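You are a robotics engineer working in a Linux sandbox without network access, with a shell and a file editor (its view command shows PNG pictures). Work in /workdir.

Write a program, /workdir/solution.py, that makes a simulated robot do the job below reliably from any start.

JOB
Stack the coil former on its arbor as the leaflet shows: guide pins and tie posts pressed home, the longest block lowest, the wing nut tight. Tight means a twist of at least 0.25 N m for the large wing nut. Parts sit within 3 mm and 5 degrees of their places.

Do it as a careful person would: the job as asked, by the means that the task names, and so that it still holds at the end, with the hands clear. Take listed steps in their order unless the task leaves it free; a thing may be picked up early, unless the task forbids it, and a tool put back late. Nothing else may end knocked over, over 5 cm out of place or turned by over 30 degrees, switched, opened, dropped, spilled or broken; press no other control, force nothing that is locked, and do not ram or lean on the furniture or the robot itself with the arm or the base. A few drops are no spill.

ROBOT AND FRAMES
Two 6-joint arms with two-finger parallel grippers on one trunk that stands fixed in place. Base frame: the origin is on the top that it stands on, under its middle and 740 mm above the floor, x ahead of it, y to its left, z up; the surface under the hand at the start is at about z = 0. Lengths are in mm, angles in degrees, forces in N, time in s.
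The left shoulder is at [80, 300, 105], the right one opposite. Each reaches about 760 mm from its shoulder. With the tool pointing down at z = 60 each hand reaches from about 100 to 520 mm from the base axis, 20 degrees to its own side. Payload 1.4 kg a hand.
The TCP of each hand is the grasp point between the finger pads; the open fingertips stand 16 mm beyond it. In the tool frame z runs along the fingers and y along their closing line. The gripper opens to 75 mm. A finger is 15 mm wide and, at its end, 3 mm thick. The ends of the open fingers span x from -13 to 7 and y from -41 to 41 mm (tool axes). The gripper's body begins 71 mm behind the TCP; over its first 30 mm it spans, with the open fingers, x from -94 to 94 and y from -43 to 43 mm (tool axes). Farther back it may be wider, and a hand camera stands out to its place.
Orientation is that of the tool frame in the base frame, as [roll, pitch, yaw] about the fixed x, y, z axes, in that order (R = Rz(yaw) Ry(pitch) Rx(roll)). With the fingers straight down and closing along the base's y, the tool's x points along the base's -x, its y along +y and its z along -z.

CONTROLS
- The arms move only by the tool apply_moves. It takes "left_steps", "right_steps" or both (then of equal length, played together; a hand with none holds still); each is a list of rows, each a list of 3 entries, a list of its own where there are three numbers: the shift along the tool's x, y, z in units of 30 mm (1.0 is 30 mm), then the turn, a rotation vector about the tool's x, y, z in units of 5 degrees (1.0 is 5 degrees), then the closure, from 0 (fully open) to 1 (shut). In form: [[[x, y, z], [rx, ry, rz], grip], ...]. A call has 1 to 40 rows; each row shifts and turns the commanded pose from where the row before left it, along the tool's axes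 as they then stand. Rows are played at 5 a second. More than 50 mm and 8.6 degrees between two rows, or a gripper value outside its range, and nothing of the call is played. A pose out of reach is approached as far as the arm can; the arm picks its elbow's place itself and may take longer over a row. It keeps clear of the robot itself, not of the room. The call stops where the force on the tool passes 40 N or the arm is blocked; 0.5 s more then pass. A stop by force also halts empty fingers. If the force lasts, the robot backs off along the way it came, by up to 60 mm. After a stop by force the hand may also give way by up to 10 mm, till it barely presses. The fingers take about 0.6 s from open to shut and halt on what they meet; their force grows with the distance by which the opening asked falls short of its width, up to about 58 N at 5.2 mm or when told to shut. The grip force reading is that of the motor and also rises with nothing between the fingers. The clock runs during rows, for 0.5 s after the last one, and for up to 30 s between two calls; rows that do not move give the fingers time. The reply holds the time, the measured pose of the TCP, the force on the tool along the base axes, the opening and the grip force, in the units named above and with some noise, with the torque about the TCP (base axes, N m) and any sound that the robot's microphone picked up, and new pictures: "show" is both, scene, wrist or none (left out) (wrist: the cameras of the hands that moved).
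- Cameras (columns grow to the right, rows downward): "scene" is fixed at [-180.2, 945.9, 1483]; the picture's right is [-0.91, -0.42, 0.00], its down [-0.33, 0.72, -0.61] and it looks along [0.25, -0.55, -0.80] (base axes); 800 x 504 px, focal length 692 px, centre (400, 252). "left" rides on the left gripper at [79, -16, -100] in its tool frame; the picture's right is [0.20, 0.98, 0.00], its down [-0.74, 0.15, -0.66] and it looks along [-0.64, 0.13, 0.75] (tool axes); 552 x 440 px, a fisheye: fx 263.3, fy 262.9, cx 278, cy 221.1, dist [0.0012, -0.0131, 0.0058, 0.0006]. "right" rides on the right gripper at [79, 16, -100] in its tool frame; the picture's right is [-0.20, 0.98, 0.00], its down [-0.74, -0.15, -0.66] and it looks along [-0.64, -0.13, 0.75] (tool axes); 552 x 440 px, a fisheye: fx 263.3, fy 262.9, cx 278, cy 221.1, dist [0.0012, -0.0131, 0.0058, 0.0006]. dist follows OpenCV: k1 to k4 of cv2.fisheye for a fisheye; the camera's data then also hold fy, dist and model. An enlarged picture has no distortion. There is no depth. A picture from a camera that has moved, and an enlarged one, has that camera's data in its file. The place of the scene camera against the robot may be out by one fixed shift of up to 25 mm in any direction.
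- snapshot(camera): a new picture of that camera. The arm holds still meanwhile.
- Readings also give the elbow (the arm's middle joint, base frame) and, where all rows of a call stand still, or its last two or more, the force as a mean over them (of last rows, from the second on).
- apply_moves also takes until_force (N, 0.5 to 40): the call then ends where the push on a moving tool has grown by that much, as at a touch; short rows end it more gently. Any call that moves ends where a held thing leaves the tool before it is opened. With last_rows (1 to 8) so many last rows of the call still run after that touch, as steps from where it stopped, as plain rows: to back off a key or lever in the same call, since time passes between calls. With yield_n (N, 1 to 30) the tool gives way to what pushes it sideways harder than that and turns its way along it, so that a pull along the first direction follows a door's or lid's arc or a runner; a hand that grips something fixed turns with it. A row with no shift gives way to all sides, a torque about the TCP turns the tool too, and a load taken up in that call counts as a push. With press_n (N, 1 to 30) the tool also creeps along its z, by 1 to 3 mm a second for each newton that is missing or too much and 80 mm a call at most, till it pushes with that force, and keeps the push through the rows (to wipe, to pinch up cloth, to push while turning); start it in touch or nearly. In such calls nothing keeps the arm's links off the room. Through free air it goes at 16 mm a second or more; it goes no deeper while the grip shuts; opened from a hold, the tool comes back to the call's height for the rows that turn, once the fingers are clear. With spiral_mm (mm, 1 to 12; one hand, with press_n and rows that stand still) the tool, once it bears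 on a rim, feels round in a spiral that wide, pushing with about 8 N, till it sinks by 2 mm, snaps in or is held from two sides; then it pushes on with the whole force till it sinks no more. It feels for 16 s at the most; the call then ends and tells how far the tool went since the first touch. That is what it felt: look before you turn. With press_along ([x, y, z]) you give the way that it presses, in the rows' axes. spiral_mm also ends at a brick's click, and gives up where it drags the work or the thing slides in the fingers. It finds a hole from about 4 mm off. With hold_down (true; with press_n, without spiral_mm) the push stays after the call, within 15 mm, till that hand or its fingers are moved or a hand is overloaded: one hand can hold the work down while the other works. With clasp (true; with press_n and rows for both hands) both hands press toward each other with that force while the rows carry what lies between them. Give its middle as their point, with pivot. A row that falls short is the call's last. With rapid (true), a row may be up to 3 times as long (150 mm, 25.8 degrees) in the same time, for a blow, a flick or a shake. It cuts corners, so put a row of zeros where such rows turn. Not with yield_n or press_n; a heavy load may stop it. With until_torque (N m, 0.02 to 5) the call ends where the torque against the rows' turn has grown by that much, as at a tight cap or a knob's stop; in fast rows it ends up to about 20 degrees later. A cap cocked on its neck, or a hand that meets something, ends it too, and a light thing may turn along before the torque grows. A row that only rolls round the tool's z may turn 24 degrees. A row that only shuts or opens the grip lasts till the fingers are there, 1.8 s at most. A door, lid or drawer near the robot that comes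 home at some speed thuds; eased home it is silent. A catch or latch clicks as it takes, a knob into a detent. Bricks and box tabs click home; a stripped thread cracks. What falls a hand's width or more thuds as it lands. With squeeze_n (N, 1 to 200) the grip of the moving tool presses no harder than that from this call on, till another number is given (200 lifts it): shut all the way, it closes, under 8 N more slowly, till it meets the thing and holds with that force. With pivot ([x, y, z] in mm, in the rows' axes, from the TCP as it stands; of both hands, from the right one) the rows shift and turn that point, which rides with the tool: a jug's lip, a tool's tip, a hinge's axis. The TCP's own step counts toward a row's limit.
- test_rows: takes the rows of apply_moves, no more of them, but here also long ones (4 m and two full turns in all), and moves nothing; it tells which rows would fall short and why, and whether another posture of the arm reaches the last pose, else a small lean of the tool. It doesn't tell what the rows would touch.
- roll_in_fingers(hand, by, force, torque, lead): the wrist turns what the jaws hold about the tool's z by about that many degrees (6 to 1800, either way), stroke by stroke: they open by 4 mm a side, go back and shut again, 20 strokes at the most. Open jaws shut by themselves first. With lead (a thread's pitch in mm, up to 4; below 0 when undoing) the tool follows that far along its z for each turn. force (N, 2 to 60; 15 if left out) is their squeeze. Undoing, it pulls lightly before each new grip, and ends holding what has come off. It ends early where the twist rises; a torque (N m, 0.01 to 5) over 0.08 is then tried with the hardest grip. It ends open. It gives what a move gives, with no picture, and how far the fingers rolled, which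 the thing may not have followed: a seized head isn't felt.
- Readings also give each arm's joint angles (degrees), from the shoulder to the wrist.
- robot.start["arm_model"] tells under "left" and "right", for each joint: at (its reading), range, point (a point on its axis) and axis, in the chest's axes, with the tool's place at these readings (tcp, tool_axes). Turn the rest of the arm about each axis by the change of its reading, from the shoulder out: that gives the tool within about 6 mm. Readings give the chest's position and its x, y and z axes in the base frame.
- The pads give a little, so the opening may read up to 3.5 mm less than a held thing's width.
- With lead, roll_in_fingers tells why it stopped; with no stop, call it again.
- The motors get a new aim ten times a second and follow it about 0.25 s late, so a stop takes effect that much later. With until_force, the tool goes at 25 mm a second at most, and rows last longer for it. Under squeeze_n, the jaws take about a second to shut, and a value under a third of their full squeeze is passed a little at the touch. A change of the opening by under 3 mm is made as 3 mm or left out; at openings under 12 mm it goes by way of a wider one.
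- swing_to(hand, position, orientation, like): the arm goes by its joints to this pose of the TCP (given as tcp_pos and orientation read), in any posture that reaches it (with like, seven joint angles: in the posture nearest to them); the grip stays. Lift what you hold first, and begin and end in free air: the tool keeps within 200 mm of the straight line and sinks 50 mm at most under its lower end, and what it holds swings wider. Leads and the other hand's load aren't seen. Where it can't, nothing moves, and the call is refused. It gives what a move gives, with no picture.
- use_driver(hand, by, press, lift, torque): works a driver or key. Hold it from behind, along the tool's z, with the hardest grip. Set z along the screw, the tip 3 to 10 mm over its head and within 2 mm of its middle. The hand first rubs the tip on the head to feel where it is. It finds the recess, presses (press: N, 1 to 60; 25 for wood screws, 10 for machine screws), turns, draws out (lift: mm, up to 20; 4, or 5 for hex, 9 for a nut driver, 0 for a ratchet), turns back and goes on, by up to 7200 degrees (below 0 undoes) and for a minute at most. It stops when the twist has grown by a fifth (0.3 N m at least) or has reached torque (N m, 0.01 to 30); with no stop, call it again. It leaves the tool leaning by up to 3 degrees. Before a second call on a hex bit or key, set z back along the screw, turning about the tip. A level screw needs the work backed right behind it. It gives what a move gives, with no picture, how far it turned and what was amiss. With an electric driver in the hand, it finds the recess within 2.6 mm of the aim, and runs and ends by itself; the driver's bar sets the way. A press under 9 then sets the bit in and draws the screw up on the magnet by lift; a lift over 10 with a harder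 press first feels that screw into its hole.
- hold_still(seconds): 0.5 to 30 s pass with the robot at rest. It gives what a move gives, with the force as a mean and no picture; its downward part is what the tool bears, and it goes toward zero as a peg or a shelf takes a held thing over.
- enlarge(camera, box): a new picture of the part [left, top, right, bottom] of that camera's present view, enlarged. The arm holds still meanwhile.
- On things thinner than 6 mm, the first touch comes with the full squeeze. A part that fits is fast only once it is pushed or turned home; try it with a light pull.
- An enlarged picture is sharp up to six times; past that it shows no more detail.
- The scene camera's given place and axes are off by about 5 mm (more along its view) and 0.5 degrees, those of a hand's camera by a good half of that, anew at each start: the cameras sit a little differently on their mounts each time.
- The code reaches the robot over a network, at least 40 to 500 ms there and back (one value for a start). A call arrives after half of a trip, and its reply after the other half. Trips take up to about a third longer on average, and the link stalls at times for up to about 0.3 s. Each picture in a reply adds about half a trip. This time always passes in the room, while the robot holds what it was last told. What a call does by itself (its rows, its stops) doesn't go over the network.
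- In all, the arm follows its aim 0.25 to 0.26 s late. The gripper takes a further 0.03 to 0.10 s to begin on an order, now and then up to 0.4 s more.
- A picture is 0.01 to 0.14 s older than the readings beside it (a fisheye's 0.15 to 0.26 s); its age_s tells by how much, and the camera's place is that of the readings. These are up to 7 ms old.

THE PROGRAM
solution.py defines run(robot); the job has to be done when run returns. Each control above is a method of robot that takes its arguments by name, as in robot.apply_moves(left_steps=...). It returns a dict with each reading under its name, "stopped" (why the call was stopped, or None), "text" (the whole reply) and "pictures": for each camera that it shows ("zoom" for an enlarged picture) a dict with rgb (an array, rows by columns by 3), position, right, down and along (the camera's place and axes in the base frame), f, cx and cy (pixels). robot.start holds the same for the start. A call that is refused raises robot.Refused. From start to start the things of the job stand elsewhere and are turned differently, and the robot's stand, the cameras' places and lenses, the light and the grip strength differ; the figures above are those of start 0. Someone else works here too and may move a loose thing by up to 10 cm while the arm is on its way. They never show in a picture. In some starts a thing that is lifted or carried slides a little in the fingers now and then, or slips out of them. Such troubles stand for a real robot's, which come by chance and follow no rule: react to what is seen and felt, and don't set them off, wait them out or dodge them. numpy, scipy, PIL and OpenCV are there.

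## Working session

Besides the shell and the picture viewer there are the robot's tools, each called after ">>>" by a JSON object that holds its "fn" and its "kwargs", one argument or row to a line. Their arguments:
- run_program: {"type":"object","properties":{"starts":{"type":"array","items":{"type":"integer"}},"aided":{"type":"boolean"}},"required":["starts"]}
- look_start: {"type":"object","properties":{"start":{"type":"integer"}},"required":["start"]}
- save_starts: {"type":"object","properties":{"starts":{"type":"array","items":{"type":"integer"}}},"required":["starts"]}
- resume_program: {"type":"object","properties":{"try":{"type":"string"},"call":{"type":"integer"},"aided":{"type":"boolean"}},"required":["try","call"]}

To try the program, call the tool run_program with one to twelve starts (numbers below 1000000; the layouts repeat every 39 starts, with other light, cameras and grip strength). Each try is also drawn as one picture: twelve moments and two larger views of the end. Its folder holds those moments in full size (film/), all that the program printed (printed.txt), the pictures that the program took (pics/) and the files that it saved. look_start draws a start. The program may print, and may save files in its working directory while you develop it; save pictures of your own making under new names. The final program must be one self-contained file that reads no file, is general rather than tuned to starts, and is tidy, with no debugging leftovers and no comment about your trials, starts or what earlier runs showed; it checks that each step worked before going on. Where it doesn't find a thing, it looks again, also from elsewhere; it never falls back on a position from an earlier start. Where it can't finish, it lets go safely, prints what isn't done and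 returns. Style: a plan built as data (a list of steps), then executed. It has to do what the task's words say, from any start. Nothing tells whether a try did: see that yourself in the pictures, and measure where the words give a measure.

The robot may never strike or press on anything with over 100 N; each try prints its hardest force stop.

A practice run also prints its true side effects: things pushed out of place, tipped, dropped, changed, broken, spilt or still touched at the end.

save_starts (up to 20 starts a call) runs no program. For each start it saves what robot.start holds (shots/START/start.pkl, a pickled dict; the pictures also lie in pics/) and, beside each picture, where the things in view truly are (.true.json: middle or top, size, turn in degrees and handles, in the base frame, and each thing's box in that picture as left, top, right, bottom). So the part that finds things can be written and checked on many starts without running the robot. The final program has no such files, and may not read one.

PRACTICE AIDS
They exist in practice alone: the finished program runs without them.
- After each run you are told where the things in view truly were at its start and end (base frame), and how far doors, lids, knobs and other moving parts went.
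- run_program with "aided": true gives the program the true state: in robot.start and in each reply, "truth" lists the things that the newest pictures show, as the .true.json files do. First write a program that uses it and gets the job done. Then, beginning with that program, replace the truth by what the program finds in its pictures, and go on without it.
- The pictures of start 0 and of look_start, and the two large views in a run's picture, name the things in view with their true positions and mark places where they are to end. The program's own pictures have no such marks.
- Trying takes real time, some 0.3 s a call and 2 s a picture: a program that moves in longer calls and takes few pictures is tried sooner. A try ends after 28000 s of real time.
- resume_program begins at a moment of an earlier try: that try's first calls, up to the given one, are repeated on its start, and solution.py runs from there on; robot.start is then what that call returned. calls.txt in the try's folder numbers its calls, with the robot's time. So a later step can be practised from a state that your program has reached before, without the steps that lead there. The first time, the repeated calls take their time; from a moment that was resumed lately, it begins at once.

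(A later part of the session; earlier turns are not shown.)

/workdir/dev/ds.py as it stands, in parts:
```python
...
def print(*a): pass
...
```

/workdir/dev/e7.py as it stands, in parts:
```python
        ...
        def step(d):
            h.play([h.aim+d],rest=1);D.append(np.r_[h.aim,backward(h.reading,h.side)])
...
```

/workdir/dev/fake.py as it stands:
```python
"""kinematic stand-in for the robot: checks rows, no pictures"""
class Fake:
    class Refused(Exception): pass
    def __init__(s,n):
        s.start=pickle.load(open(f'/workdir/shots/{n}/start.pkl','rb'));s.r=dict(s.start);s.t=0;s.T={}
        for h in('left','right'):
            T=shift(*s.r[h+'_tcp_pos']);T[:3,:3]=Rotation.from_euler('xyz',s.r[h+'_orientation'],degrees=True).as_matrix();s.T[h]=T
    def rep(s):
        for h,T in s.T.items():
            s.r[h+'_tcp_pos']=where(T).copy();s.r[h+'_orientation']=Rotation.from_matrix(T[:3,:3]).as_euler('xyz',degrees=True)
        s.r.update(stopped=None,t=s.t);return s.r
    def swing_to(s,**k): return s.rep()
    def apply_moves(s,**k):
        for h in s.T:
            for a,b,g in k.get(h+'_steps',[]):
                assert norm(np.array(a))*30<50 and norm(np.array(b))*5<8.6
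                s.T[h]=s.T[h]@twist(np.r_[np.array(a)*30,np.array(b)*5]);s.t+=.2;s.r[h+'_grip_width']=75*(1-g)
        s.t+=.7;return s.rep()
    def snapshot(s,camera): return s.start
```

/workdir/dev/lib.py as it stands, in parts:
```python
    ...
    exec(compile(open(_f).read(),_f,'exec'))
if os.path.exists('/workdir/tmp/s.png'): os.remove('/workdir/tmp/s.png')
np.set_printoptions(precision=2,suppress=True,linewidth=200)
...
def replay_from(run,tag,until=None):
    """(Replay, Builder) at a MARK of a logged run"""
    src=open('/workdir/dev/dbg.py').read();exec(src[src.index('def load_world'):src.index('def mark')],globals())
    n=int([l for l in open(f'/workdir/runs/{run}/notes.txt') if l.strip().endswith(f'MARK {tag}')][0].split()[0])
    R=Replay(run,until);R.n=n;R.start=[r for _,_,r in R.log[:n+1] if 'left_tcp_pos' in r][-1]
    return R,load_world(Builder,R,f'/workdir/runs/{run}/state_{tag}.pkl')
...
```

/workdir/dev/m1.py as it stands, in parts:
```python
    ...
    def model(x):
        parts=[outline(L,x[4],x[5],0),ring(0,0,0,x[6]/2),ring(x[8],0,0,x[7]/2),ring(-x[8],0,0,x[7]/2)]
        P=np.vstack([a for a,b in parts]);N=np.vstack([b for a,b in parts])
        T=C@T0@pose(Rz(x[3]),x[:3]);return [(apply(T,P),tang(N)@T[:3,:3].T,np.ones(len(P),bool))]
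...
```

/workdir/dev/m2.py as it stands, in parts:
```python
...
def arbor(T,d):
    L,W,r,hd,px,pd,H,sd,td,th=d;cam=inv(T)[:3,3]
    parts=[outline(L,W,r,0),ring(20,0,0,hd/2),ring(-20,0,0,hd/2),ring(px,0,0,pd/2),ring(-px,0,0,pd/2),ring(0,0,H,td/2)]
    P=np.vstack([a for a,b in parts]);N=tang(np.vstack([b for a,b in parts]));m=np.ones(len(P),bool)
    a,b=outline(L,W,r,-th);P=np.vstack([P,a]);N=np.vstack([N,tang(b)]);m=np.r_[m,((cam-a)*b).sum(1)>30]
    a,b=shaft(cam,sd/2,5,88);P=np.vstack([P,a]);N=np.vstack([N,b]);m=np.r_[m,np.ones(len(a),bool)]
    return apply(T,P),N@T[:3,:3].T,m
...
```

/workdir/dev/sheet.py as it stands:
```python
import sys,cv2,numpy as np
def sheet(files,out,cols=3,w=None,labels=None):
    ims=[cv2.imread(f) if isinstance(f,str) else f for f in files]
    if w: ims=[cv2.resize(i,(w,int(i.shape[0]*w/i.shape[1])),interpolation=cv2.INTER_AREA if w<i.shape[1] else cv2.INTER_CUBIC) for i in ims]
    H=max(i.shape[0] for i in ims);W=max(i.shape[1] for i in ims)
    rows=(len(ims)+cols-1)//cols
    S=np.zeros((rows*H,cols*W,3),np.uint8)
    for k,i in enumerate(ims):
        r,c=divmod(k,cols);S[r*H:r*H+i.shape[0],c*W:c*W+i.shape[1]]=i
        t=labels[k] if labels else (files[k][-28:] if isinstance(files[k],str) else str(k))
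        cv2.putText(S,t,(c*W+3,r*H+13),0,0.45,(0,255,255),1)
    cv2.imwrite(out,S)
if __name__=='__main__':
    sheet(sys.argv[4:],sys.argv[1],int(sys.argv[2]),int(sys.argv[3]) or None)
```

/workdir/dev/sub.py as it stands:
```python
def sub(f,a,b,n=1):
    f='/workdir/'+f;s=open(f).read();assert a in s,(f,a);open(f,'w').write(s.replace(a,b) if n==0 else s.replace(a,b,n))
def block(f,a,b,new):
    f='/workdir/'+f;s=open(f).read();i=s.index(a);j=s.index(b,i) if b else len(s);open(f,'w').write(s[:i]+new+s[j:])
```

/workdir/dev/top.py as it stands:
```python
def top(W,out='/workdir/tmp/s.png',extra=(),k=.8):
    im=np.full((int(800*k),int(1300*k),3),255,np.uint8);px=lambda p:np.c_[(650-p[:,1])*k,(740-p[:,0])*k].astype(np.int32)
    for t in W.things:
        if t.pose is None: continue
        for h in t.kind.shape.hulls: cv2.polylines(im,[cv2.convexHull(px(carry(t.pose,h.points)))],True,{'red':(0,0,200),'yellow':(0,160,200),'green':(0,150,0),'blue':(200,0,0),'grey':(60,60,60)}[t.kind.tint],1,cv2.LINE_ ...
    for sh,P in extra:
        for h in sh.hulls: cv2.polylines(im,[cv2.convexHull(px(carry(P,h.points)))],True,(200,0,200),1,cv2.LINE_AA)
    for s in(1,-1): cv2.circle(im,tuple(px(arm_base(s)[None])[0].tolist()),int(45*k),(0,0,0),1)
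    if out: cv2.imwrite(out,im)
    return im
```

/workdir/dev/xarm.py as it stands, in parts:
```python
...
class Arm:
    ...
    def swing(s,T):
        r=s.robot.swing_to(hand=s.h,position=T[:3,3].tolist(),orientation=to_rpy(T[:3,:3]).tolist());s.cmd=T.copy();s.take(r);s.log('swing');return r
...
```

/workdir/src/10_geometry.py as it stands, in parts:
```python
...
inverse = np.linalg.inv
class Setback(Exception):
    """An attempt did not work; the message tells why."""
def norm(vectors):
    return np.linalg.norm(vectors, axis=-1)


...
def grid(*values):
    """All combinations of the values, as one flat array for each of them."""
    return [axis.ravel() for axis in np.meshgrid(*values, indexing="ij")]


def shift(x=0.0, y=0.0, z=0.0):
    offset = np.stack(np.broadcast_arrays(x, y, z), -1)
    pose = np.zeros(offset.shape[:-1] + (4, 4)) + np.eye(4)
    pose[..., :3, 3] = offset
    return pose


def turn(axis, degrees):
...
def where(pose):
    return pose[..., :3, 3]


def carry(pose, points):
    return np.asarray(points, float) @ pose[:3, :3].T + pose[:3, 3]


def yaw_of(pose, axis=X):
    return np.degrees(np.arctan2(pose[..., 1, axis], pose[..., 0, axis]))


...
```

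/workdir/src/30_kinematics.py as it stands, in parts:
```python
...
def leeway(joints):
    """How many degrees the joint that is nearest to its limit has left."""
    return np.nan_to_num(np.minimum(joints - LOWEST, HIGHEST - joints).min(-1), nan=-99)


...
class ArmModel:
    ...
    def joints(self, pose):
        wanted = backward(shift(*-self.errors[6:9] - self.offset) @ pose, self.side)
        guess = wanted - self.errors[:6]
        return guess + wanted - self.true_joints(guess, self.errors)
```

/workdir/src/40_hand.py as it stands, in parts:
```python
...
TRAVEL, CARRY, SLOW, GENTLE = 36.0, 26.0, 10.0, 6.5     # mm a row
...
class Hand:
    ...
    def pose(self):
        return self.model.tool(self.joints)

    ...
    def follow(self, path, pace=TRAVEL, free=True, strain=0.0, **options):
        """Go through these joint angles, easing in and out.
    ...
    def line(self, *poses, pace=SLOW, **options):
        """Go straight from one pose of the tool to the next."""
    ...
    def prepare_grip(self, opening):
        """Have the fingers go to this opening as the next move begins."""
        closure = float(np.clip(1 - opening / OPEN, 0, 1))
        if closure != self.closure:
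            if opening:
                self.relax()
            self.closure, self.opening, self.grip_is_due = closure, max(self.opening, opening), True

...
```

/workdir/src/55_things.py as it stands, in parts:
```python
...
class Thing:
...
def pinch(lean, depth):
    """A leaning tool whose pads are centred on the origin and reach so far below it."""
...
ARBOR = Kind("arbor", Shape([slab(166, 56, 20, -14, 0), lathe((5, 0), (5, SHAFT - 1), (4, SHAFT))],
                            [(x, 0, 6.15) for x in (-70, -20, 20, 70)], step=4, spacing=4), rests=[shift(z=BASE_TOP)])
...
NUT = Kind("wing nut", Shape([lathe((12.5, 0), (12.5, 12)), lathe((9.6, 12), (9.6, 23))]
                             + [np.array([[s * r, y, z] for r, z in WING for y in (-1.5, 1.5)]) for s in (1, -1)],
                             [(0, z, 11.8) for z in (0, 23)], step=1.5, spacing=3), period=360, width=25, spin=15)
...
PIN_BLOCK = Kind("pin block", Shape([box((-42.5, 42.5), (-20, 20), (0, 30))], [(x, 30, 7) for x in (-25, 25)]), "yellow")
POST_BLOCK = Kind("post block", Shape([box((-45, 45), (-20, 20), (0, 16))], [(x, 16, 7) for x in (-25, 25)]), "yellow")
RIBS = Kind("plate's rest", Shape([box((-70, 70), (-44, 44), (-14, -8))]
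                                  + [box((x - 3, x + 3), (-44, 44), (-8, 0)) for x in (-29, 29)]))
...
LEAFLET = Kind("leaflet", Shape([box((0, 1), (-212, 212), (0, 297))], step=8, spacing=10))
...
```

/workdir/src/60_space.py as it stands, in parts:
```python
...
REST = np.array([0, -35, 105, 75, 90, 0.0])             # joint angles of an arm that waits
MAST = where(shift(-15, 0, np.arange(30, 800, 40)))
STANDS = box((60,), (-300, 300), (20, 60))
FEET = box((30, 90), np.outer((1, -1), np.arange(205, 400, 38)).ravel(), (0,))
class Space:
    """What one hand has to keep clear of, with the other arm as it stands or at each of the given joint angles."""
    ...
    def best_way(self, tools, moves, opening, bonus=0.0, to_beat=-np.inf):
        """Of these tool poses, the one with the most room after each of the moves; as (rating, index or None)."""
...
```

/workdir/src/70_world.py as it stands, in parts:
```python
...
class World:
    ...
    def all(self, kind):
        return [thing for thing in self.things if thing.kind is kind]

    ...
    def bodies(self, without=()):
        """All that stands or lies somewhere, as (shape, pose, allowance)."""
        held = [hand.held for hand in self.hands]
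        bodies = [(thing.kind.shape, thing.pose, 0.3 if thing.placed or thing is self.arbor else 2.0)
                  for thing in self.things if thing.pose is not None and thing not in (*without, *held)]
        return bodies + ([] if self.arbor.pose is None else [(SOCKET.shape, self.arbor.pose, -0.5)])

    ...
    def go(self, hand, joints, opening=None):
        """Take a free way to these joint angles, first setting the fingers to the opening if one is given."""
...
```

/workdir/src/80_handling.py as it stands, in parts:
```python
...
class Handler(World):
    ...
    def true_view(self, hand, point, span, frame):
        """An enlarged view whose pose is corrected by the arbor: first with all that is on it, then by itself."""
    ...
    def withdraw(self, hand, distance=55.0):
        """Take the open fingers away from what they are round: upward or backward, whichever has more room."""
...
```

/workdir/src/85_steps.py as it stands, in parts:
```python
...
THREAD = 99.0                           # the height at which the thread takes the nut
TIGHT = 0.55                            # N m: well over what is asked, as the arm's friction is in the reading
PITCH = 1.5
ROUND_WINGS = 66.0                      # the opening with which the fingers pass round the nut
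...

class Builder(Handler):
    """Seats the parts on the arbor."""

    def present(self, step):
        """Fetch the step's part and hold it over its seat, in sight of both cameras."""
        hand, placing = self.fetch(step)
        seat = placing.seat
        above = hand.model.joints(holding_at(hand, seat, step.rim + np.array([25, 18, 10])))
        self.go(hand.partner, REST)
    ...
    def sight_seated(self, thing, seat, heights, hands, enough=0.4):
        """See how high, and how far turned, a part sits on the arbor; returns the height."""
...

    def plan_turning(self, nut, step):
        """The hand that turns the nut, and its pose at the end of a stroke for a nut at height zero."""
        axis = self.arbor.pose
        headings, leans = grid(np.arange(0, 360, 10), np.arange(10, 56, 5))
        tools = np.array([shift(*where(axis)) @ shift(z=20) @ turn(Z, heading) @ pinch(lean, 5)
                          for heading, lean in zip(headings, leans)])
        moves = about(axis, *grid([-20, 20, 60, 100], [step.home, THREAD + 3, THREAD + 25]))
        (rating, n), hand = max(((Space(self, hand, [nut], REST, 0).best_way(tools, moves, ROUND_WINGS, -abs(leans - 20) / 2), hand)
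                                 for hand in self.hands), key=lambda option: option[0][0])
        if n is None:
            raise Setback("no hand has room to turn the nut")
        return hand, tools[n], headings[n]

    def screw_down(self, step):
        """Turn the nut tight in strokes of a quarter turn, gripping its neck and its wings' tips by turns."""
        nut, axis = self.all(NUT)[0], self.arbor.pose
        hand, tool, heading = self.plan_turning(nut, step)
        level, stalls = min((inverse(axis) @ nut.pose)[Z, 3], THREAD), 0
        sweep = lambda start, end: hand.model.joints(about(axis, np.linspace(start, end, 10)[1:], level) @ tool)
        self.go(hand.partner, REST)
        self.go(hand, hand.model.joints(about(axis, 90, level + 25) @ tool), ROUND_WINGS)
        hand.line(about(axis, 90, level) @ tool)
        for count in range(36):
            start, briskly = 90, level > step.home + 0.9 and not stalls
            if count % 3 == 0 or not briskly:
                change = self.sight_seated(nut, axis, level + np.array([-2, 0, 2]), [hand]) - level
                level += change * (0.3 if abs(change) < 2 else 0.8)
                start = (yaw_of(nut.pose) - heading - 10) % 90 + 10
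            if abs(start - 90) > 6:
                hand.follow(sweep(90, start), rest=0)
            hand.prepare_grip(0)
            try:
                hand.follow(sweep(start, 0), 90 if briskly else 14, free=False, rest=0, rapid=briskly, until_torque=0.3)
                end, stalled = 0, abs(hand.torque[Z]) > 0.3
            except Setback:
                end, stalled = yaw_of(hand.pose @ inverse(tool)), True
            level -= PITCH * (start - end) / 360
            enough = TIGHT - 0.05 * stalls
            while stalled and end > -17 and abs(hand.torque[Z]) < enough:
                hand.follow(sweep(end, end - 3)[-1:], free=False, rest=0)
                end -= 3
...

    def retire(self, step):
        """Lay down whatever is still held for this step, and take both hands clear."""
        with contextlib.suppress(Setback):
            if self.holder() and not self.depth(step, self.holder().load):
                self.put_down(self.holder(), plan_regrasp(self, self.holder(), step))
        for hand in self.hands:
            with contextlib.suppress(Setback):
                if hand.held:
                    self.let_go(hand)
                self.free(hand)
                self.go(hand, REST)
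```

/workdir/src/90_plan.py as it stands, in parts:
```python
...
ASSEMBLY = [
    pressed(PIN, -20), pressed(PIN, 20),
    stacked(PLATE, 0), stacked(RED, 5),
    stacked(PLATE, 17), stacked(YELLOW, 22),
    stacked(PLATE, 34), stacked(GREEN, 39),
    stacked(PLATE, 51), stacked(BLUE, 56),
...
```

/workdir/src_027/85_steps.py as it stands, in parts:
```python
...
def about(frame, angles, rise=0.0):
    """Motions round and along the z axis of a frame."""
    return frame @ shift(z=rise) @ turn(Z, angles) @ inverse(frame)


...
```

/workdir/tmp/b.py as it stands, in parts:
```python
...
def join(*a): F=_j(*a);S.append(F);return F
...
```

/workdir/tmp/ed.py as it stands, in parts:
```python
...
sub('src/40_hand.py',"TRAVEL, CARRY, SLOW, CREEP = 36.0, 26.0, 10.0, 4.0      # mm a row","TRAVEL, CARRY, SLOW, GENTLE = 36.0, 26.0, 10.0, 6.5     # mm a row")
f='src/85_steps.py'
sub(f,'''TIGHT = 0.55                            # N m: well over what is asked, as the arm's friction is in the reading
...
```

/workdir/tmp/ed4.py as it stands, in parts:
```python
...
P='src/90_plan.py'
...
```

```bash
cd /workdir && cat > dev/nut.py <<'E'
import sys,glob,re
import numpy as np
for f in sorted(glob.glob(f'/workdir/runs/{sys.argv[1]}*/notes.txt')):
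    s=open(f).read()
    if 'MARK 16' not in s: continue
    out=[]
    for l in s[s.index('MARK 16'):].splitlines()[1:]:
        v=[np.array(x.split(),float) for x in re.findall(r'\[([^]]*)\]',l)]
        if ' torque [' in l: out.append(f"{abs(v[0][2])*100:.0f}/{float(l.split(' w ')[1].split()[0]):.0f}"+(f"F{np.linalg.norm(v[1]):.0f}" if np.linalg.norm(v[1])>8 else ''))
        elif ' seated' in l: out.append(f"<{v[0][2]:.1f} {v[0][5]:.0f}>" if v else '<?>')
        elif 'STOPPED' in l: out.append('!')
        else: out.append(' '.join(l.split()[2:])[:50])
    print(f.split('/')[-2][-3:],*out)
E
python3 dev/nut.py 027
```

```text
208 <98.2 135> 8/19 6/49 6/19 <96.7 106> 4/49 5/19 6/49 <95.4 12> 6/19 3/49 8/19 <94.5 106> 5/49 10/19 5/49 <93.8 -1> 2/18 ! 12/17 7/17 10/17 9/17 7/17 7/17 7/17 5/17 8/17 8/17 5/17 5/17 6/17 7/17 4/17 7/17 6/17 6/17 8/17 5/17 8/17 5/17 6/17 7/17 11/17 9/17 7/17 6/17 1/17 6/17 1/18 <93.4 124> 3/19 6/49 9/19 <92.7 101> 7/49 11/19 5/49 <91.2 10> 5/19 <91.2 98> 5/49 <89.8 178> 6/18 <89.1 112> 7/18 <90.4 83> 3/49 <88.8 10> ! 4/19 26/19 24/19 31/19 27/19 33/19 23/19 16/18 13/18 1/18 14/18 25/18 36/18 39/18 37/18 59/18 The coil former is stacked and its nut is tight.
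210 <99.7 69> 5/49 5/17 7/17 <100.2 128> 3/2 3/2 0/0 <100.2 98> ! 2/0 3/0 3/0 7/0 5/0 2/0 2/0 3/0 2/0 2/0 6/0 2/0 4/0 7/0 2/0 1/0 2/0 2/0 0/0 1/0 1/0 0/0 8/18 7/48 <99.2 -3> 6/19 5/47 12/18 <99.2 -3> ended the wing nut does not show on the arbor The coil former is stacked and its nut is tight.
219 <98.7 56> 6/19 8/49 3/18 <96.9 38> 6/49 8/19 7/49 <97.6 121> 6/19 4/49 4/18 <95.2 43> 4/19 7/49 6/19 <93.6 33> 6/49 5/18 9/48 <95.1 127> 5/19 5/49 4/19 <94.2 31> 9/49 5/18 4/48 <92.5 125> 7/17 5/17 6/47 <90.5 102> 5/19 <90.4 32> 7/49 <89.7 122> ! 6/17 35/17 42/17 35/17 44/17 73/18 The coil former is stacked and its nut is tight.
224 <99.5 95> 10/49 9/18 7/49 <97.0 9> 6/19 3/49 7/19 <96.2 94> 12/49 5/19 5/49 <95.6 8> 7/18 5/49 8/18 <94.0 104> 4/19 7/49 7/19 <93.4 93> 5/49 5/19 10/49 <92.3 7> 7/18 7/49 7/18 <91.4 102> 10/19 4/49 <90.8 178> 6/19 <90.6 95> 4/49 <90.2 6> 2/18 <89.7 111> 12/18 <90.0 105> 12/18 <89.8 104> 13/18 <89.8 104> 18/18 <89.9 103> 16/18 <89.9 102> 13/18 <89.7 103> 18/18 <89.8 102> 14/18 <89.9 102> 17/18 <89.7 102> 16/18 ended the nut does not get tight on the stack The coil former is stacked and its nut is tight.
225 <98.9 67> 4/49 6/19 4/49 <97.7 2> 8/19 5/49 7/19 <96.5 96> 7/49 7/19 6/48 <95.1 11> 6/49 6/19 7/49 <94.7 3> 7/19 7/49 6/19 <93.4 98> 6/49 5/19 8/49 <92.4 2> 5/19 6/49 7/19 <91.0 97> 6/49 <90.9 0> 7/19 <90.4 92> 7/49 <90.1 1> 4/19 <89.7 94> ! 4/49 30/49 33/49 38/49 38/49 60/49 The coil former is stacked and its nut is tight.
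227 <99.0 84> 6/49 6/18 8/18 <99.2 78> 5/18 6/49 7/18 <99.2 78> ended the wing nut does not show on the arbor The coil former is stacked and its nut is tight.
230 <99.1 136> 7/19 8/49 5/18 <97.1 115> 10/19 5/48 4/18 <96.1 115> 7/19 10/48 9/18 <94.7 105> 8/18 ! 6/22 8/22 7/22 8/22 9/22 11/22 8/22 6/22 6/22 10/22 9/22 8/22 8/22 10/22 5/18 <95.5 113> 9/19 7/49 6/18 <94.8 114> 8/19 8/49 7/18 <94.0 113> 6/19 7/49 5/18 <93.3 114> 6/19 7/49 6/18 <92.5 114> 10/19 5/48 5/18 <93.1 115> 9/19 7/48 7/18 <91.1 114> 7/19 11/48 <90.6 23> 7/49 <90.4 179> 8/19 <93.1 102> 11/19 6/48 ended the nut does not get tight on the stack The coil former is stacked and its nut is tight.
233 <98.9 90> 8/18 6/49 10/18 <97.5 32> 7/49 8/18 4/49 <96.8 129> 10/49 9/18 5/49 <95.6 125> 9/18 9/49 7/18 <94.1 26> 8/49 4/18 10/49 <93.1 125> 5/18 10/49 3/18 <91.9 28> 8/49 5/18 6/49 <91.1 122> 8/18 <90.5 32> 7/49 <90.3 124> 8/18 <90.5 26> 11/49 <90.0 119> ! 7/18 34/18 40/18 38/18 42/18 55/18 The coil former is stacked and its nut is tight.
```

```bash
cd /workdir && export OMP_NUM_THREADS=1 && cat > tmp/e.py <<'E'
exec(open('dev/sub.py').read())
block('src/85_steps.py','    def plan_turning','    def retire','''    def plan_turning(self, nut, step):
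        """The hand that turns the nut, and its pose at the end of a stroke for a nut at height zero."""
        axis = self.arbor.pose
        headings, leans = grid(np.arange(0, 360, 10), np.arange(10, 56, 5))
        tools = shift(*where(axis)) @ shift(z=20) @ turn(Z, headings) @ [pinch(lean, 5) for lean in leans]
        moves = about(axis, *grid(np.linspace(-20, 120, 5), (step.home, THREAD + 3, THREAD + 25)))
        bonus = np.random.default_rng(self.setbacks).uniform(0, 3 * self.setbacks, len(leans)) - abs(leans - 20) / 2
        ways = {hand: Space(self, hand, [nut], REST, 0).best_way(tools, moves, ROUND_WINGS, bonus) for hand in self.hands}
        hand = max(ways, key=lambda hand: ways[hand][0])
        if ways[hand][1] is None:
            raise Setback("no hand has room to turn the nut")
        return hand, tools[ways[hand][1]]

    def screw_down(self, step):
        """Turn the nut tight in strokes of about a quarter turn, gripping its neck and its wings' tips by turns."""
        nut, axis = self.all(NUT)[0], self.arbor.pose
        hand, tool = self.plan_turning(nut, step)
        level, stalls, unseen = min((inverse(axis) @ nut.pose)[Z, 3], THREAD), 0, math.inf
        self.go(hand.partner, REST)
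        self.go(hand, hand.model.joints(about(axis, 90, level + 25) @ tool), ROUND_WINGS)
        self.true_view(hand, nut.middle, 150, nut.pose)
        hand.line(about(axis, 90, level) @ tool)
        for _ in range(40):
            start, briskly = 90, level > step.home + 0.9 and not stalls
            if unseen >= 3 or not briskly:
                level += 0.3 * np.clip(self.sight_seated(nut, axis, level + np.array([-2, 0, 2]), [hand]) - level, -3, 3)
                start, unseen = (yaw_of(nut.pose) - yaw_of(tool, Y) - 30) % 90 + 30, 0
            enough = TIGHT - 0.05 * stalls
            end = stroke(hand, axis, shift(z=level) @ tool, start, briskly, enough)
            level -= PITCH * (start - end) / 360
            unseen += 1 if end == 0 and hand.opening > 15 else math.inf
            torque = abs(hand.torque[Z])
            hand.prepare_grip(ROUND_WINGS)
            if torque >= enough and level < step.home + step.slack:
                return self.withdraw(hand)
            stalls += torque > STALL
            if stalls > 3:
                break
            swing(hand, axis, shift(z=level) @ tool, (end, 90), 115, rapid=True)
        raise Setback("the nut does not get tight on the stack")

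''')
sub('src/85_steps.py','class Builder','''def swing(hand, axis, tool, angles, pace, **options):
    """Take the hand round an axis from one angle to another, which count from this pose of the tool."""
    hand.follow(hand.model.joints(about(axis, np.linspace(*angles, 10)[1:]) @ tool), pace, free=False, rest=0, **options)


def stroke(hand, axis, tool, start, briskly, enough):
    """Grip the nut at the start angle and turn it toward zero; where it stalls, go on bit by bit up to enough torque.

    Returns the angle reached.
    """
    if abs(start - 90) > 6:
        swing(hand, axis, tool, (90, start), TRAVEL)
    hand.prepare_grip(0)
    try:
        swing(hand, axis, tool, (start, 0), 90 if briskly else 14, rapid=briskly, until_torque=STALL)
        end, trials = 0, 0
    except Setback:
        end, trials = yaw_of(hand.pose @ inverse(tool)), 3
    while end > -17 and abs(hand.torque[Z]) < enough and (trials > 0 or abs(hand.torque[Z]) > 0.6 * STALL):
        end, trials = end - 3, trials - 1
        hand.follow([hand.model.joints(about(axis, end) @ tool)], free=False, rest=0)
    return end


class Builder''')
sub('src/85_steps.py','PITCH = 1.5','STALL = 0.3\nPITCH = 1.5')
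E
python3 tmp/e.py; cat dev/pl.py
```

```text
"""planning test of all steps with teleporting hands: pl.py layout-or-run ..."""
exec(open('/workdir/dev/lib.py').read());exec(open('/workdir/dev/fake.py').read())
OUT=[]
def seize(s,g):
    g.hand.held,g.hand.hold,g.hand.opening=g.thing,inverse(g.grip),g.width-1.5;OUT.append(g.hand.name[0]+str(round(g.rating)));return g.hand
def put_down(s,h,p): h.held.pose=p;h.held=None;OUT[-1]='*'+OUT[-1]+'>'
Handler.seize=seize;Handler.put_down=put_down;Handler.lift=lambda *a:0;Hand.line=lambda *a,**k:0
def test(W,name):
    OUT.clear();t0=time.process_time()
    for h in W.hands: h.joints=REST.astype(float)
    for k,st in enumerate(PLAN[:-1]):
        if any(st is c for c in CLEARING):
            n=len(OUT)
            try: st.action(W,st)
            except Setback as e: OUT.append(f'[c{e}]');W.hands[0].held=W.hands[1].held=None
            if len(OUT)>n: OUT.append(st.kind.name[:3]+' ')
            continue
        try: h,p=W.fetch(st);thing=h.held;OUT.append((f'^{p.low-st.home:.0f}' if p.low-st.home>20 else '')+' ')
        except Setback as e: OUT.append(f'[{e}] ');thing=(W.spare(st.kind)+W.lost(st.kind))[0]
        for h in W.hands: h.held=None
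        thing.pose=W.arbor.pose@shift(st.x,0,st.home);thing.placed=True
    try: h,_,hd=W.plan_turning(W.all(NUT)[0],PLAN[-1]);OUT.append(f'turn {h.name[0]}{hd}')
    except Setback as e: OUT.append(f' [{e}]')
    print(name[-3:],''.join(OUT),f'({time.process_time()-t0:.0f}s)',flush=True)
if __name__=='__main__':
  for a in sys.argv[1:]:
    try: W=replay_from(a,0)[1] if '_' in a else truth_world(int(a))
    except Exception as e: print(a,repr(e)[:60]);continue
    test(W,a)
```

```bash
cd /workdir && export OMP_NUM_THREADS=1 && sed -i "s/try: h,_,hd=W.plan_turning(W.all(NUT)\[0\],PLAN\[-1\]);OUT.append(f'turn {h.name\[0\]}{hd}')/try: h,T=W.plan_turning(W.all(NUT)[0],PLAN[-1]);OUT.append(f'turn {h.name[0]}{yaw_of(T,Y):.0f}\/{np.degrees(np.arccos(-T[2,2])):.0f}')/" dev/pl.py && python3 - <<'E'
import glob
d={}
for f in sorted(glob.glob('runs/*/state_0.pkl')):
    r=f.split('/')[1];d[int(r.split('start')[1])%39]=r
print(sorted(d));print([k for k in range(39) if k not in d])
open('tmp/worlds','w').write('\n'.join(d.get(k,str(k)) for k in range(39) if k!=26))
d2={}
for f in sorted(glob.glob('runs/*/world.pkl')):
    r=f.split('/')[1];d2[int(r.split('start')[1])%39]=r
print({k:v for k,v in d2.items() if k not in d})
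E
(python3 dev/pl.py $(head -19 tmp/worlds) > tmp/o1 & python3 dev/pl.py $(tail -n +20 tmp/worlds) > tmp/o2; wait; cat tmp/o1 tmp/o2)
```

```text
[0, 1, 2, 3, 4, 5, 6, 7, 8, 9, 10, 11, 12, 13, 14, 15, 16, 17, 18, 19, 20, 21, 22, 23, 24, 25, 27, 28, 29, 30, 31, 32, 33, 34, 35, 36, 37, 38]
[26]
{}
Still running in the background as job /tmp/bash_jobs.1000/7cae8de63037 (pid 4257).
```

```bash
cd /workdir && cat tmp/o1 tmp/o2 | sed -E 's/ [lr]-?[0-9]+(\^[0-9]+)?\b//g'
```

```text
195 *r6>blu *l0>l16  [no hand has room to turn the nut] (67s)
157 *r-12>win *r15>r16 *l15>r11 *r15>r0 *l15>r11 *l10>l13  [no hand has room to turn the nut] (44s)
158 *l-4>win *r14>l14  [no hand has room to turn the nut] (41s)
159 *r9>r19 *l15>r13 *r14>l11 *r5>r17  [no hand has room to turn the nut] (35s)
160 *r10>l0  [no hand has room to turn the nut] (26s)
161 *l15>r12 *l15>l12 *r12>l16  [no hand has room to turn the nut] (29s)
162 *r1>tie *l15>r11 turn/35 (51s)
163 *r-9>r21 *l15>l7 *r15>l12  [no hand has room to turn the nut] (31s)
164 *l15>r3 *l14>r3 *l14>r3 *l12>l13  [no hand has room to turn the nut] (37s)
165 *r8>tie *r3>r17 *l15>r4 *l14>r7 *r11>r0 *l14>r7 *r15>l11  [no hand has room to turn the nut] (65s)
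166 *r3>tie *r15>r0 *r4>l9  [no hand has room to turn the nut] (59s)
167 *r15>l14  [no hand has room to turn the nut] (26s)
168 *l12>tie *l5>win *r15>l18  [no hand has room to turn the nut] (58s)
208 *l15>l10 *l15>l10 *r15>l1  [no hand has room to turn the nut] (36s)
170 *r0>r19  [no hand has room to turn the nut] (27s)
210 *r15>r20 *r9>l20 *l15>l10 *l12>l10  [no hand has room to turn the nut] (50s)
172 *r12>r16 [no tie post lies where it can be gripped]  [no hand has room to turn the nut] (21s)
173 *l15>r16  [no hand has room to turn the nut] (26s)
213 *r6>gre *r14>l19 *l15>r8 *r8>l14  [no hand has room to turn the nut] (45s)
136 *l15>l7 *l15>l7  [no hand has room to turn the nut] (31s)
137 *r8>win *l15>l13  [no hand has room to turn the nut] (34s)
138 *r8>blu *l15>l14  [no hand has room to turn the nut] (38s)
139 *l15>r10 *r5>l12  [no hand has room to turn the nut] (45s)
218 *r-5>win *l0>r11 *l15>r14 *r14>l6  [no hand has room to turn the nut] (47s)
219 *r14>l14 *r15>l8 *r15>l-7 [no plate lies where it can be gripped] *l-5>r12 *l-13>l12  [no hand has room to turn the nut] (180s)
181 *l15>l7 *l15>l7  [no hand has room to turn the nut] (25s)
222 *r-5>l17 *l15>l6 *l15>r9  [no hand has room to turn the nut] (28s)
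184 *l15>l10 *l15>l9 *r15>l13  [no hand has room to turn the nut] (31s)
224 *l15>r9 *l15>l6 *l15>r13 *l14>l14 *r10>l18  [no hand has room to turn the nut] (37s)
225 *r15>r20 *l15>r10 *l13>r10 *l14>r14 *l12>l11  [no hand has room to turn the nut] (46s)
226 *l-8>l13  [no hand has room to turn the nut] (24s)
227 *r13>l20 *l15>l11 *r15>r17  [no hand has room to turn the nut] (50s)
024_start189 FileNotFoundError(2, 'No such file or directory')
190 *r4>l20 *r15>r19 *l15>l8 *l12>l12  [no hand has room to turn the nut] (42s)
230 *r3>r17 *r14>r22 turn/55 (31s)
192 *l1>r-2 *l15>r10 *r14>l14  [no hand has room to turn the nut] (51s)
193 *l-17>tie [no blue block lies where it can be gripped]  [no hand has room to turn the nut] (72s)
233 *l-6>tie *r15>l12 *r15>l-9  [no hand has room to turn the nut] (70s)
```

```bash
cd /workdir && export OMP_NUM_THREADS=1 && cat > tmp/b.py <<'E'
exec(open('/workdir/dev/lib.py').read())
for a in open('tmp/worlds').read().split()[::4]:
    try: W=replay_from(a,0)[1]
    except Exception: continue
    W.things=[t for t in W.things if t.kind in(ARBOR,LEAFLET,RIBS,PIN_BLOCK,POST_BLOCK)]+[Thing(s.kind,W.arbor.pose@shift(s.x,0,s.home),True) for s in ASSEMBLY[:15]]
    axis=W.arbor.pose;headings, leans = grid(np.arange(0, 360, 10), np.arange(0, 56, 5));out=[]
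    tools = shift(*where(axis)) @ shift(z=20) @ turn(Z, headings) @ [pinch(lean, 5) for lean in leans]
    for ang in((-20,20,60,100),(-20,15,50,85,120),(-20,20,60,100,120)):
      moves = about(axis, *grid(ang, (90, THREAD + 3, THREAD + 25)))
      for h in W.hands:
        S=Space(W,h,[],REST,0);r,n=S.best_way(tools,moves,66,-abs(leans-20)/2);J=h.model.joints(moves[:,None]@tools)
        out.append(f"{(leeway(J).min(0)>3).sum()}:"+(f'{r:.0f},{headings[n]},{leans[n]}' if n is not None else '-'))
      out.append('|')
    print(a[-3:],where(axis)[:2].round(),*out)
E
python3 tmp/b.py
```

```text
195 [402. -31.] 2:-9,280,55 3:-4,0,55 | 0:- 0:- | 0:- 0:- |
160 [351. -87.] 1:-10,270,55 7:-5,0,40 | 0:- 0:- | 0:- 0:- |
164 [ 394. -144.] 0:- 10:-3,340,35 | 0:- 0:- | 0:- 0:- |
168 [396.   8.] 3:-2,280,55 4:-4,0,55 | 0:- 0:- | 0:- 0:- |
172 [400. -41.] 0:- 5:-2,0,55 | 0:- 0:- | 0:- 0:- |
137 [385. -36.] 3:-6,270,55 6:1,0,45 | 0:- 0:- | 0:- 0:- |
219 [392. 167.] 9:-0,300,35 0:- | 0:- 0:- | 0:- 0:- |
224 [331. -44.] 4:-2,270,50 14:3,0,30 | 0:- 0:- | 0:- 0:- |
193 [391. -45.] 1:-12,270,55 8:0,0,50 | 0:- 0:- | 0:- 0:- |
```

```bash
cd /workdir && export OMP_NUM_THREADS=1 && sed -i 's/moves = about(axis, \*grid(ang, (90, THREAD + 3, THREAD + 25)))/moves = np.vstack([about(axis, *grid(ang, (90, THREAD + 2))),about(axis,[45],THREAD+25)])/; s/for ang in((-20,20,60,100),(-20,15,50,85,120),(-20,20,60,100,120))/for ang in((-20,20,60,100),(-20,15,50,85,110),(-20,15,50,85,120))/' tmp/b.py && python3 tmp/b.py
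```

```text
195 [402. -31.] 5:-3,280,55 8:0,0,50 | 2:-7,270,55 3:-9,350,45 | 0:- 0:- |
160 [351. -87.] 4:-3,270,55 14:2,0,25 | 1:-13,260,55 7:1,350,25 | 0:- 0:- |
164 [ 394. -144.] 0:- 16:4,340,20 | 0:- 8:4,340,20 | 0:- 0:- |
168 [396.   8.] 7:1,280,45 7:0,0,50 | 2:-11,270,50 3:-8,0,55 | 0:- 0:- |
172 [400. -41.] 4:-9,270,55 9:1,0,45 | 2:-9,270,55 4:-6,350,40 | 0:- 0:- |
137 [385. -36.] 7:-2,270,50 16:5,0,40 | 3:-4,270,55 9:-4,350,35 | 0:- 4:-7,350,40 |
219 [392. 167.] 21:6,300,30 0:- | 13:2,290,25 0:- | 6:-1,290,30 0:- |
224 [331. -44.] 7:2,270,45 32:9,0,25 | 2:-10,260,50 23:7,0,20 | 0:- 14:4,350,20 |
193 [391. -45.] 3:-5,270,55 15:5,0,40 | 1:-10,270,55 8:-2,350,35 | 0:- 3:-8,350,45 |
```

```bash
cd /workdir && export OMP_NUM_THREADS=1 && cat > tmp/e.py <<'E'
exec(open('dev/sub.py').read())
f='src/85_steps.py'
sub(f,'about(axis, *grid(np.linspace(-20, 120, 5), (step.home, THREAD + 3, THREAD + 25)))','''np.vstack([about(axis, *grid(np.linspace(-20, STROKE + 3, 4), (step.home, THREAD + 2))),
                           about(axis, [STROKE / 2], THREAD + 25)])''')
sub(f,'about(axis, 90, level + 25)','about(axis, STROKE / 2, level + 25)')
sub(f,'        hand.line(about(axis, 90, level) @ tool)\n','        hand.line(about(axis, STROKE / 2, level) @ tool)\n        end = STROKE / 2\n')
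sub(f,'            start, briskly = 90,','            swing(hand, axis, shift(z=level) @ tool, (end, STROKE), 115, rapid=True)\n            start, briskly = STROKE,')
sub(f,'            swing(hand, axis, shift(z=level) @ tool, (end, 90), 115, rapid=True)\n','')
sub(f,'(yaw_of(nut.pose) - yaw_of(tool, Y) - 30) % 90 + 30, 0','min((yaw_of(nut.pose) - yaw_of(tool, Y) - 25) % 90 + 25, STROKE), 0')
sub(f,'''    if abs(start - 90) > 6:
        swing(hand, axis, tool, (90, start), TRAVEL)''','''    if start < STROKE - 8:
        swing(hand, axis, tool, (STROKE, start), TRAVEL)''')
sub(f,'PITCH = 1.5','STROKE = 97.0                           # as far as a hand can swing round the nut\nPITCH = 1.5')
E
python3 tmp/e.py; cat > tmp/b.py <<'E'
exec(open('/workdir/dev/lib.py').read())
IM=[]
def top(W,extra=()):
    im=np.full((640,900,3),255,np.uint8);P=lambda p:np.int32(np.c_[450-p[:,1]*.8,560-p[:,0]*.8])
    for sh,pose,_ in list(W.bodies())+list(extra):
        for h in sh.hulls: cv2.polylines(im,[cv2.convexHull(P(carry(pose,h.points)))],True,(0,0,0) if _ is not None else (0,0,255),1,cv2.LINE_AA)
    for c in P(np.vstack([FEET,STANDS,MAST[:1]])): cv2.circle(im,tuple(int(x) for x in c),3,(255,0,0),-1)
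    return im
if __name__=='__main__':
  for a in sys.argv[1:]:
    W=replay_from(a,0)[1];IM.append(top(W));IM.append(cv2.imread(f'/workdir/runs/{a}/pics/000_scene.png'))
  sheet(IM,'/workdir/tmp/s.png',2,800)
E
grep -E "172|193|219" tmp/worlds; python3 tmp/b.py $(grep -E "172|193|219" tmp/worlds); cp tmp/b.py dev/top.py
```

```text
023_start172
027_start219
024_start193[ WARN:0@0.388] global loadsave.cpp:275 findDecoder imread_('/workdir/runs/023_start172/pics/000_scene.png'): can't open/read file: check file path/integrity
[ WARN:0@0.472] global loadsave.cpp:275 findDecoder imread_('/workdir/runs/024_start193/pics/000_scene.png'): can't open/read file: check file path/integrity
Traceback (most recent call last):
  File "/workdir/tmp/b.py", line 12, in <module>
    sheet(IM,'/workdir/tmp/s.png',2,800)
    ~~~~~^^^^^^^^^^^^^^^^^^^^^^^^^^^^^^^
  File "/workdir/dev/sheet.py", line 4, in sheet
    if w: ims=[cv2.resize(i,(w,int(i.shape[0]*w/i.shape[1])),interpolation=cv2.INTER_AREA if w<i.shape[1] else cv2.INTER_CUBIC) for i in ims]
                                   ^^^^^^^
AttributeError: 'NoneType' object has no attribute 'shape'
```

View /workdir/tmp/s.png

```text
The path /workdir/tmp/s.png does not exist. Please provide a valid path.
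```

```bash
cd /workdir && export OMP_NUM_THREADS=1 && sed -i "s#f'/workdir/runs/{a}/pics/000_scene.png'#glob.glob(f'/workdir/shots/{int(a[-3:])%39}/pics/*scene.png')[0]#" dev/top.py && python3 dev/top.py $(grep -E "172|193|219" tmp/worlds)
```

```text
(no output)
```

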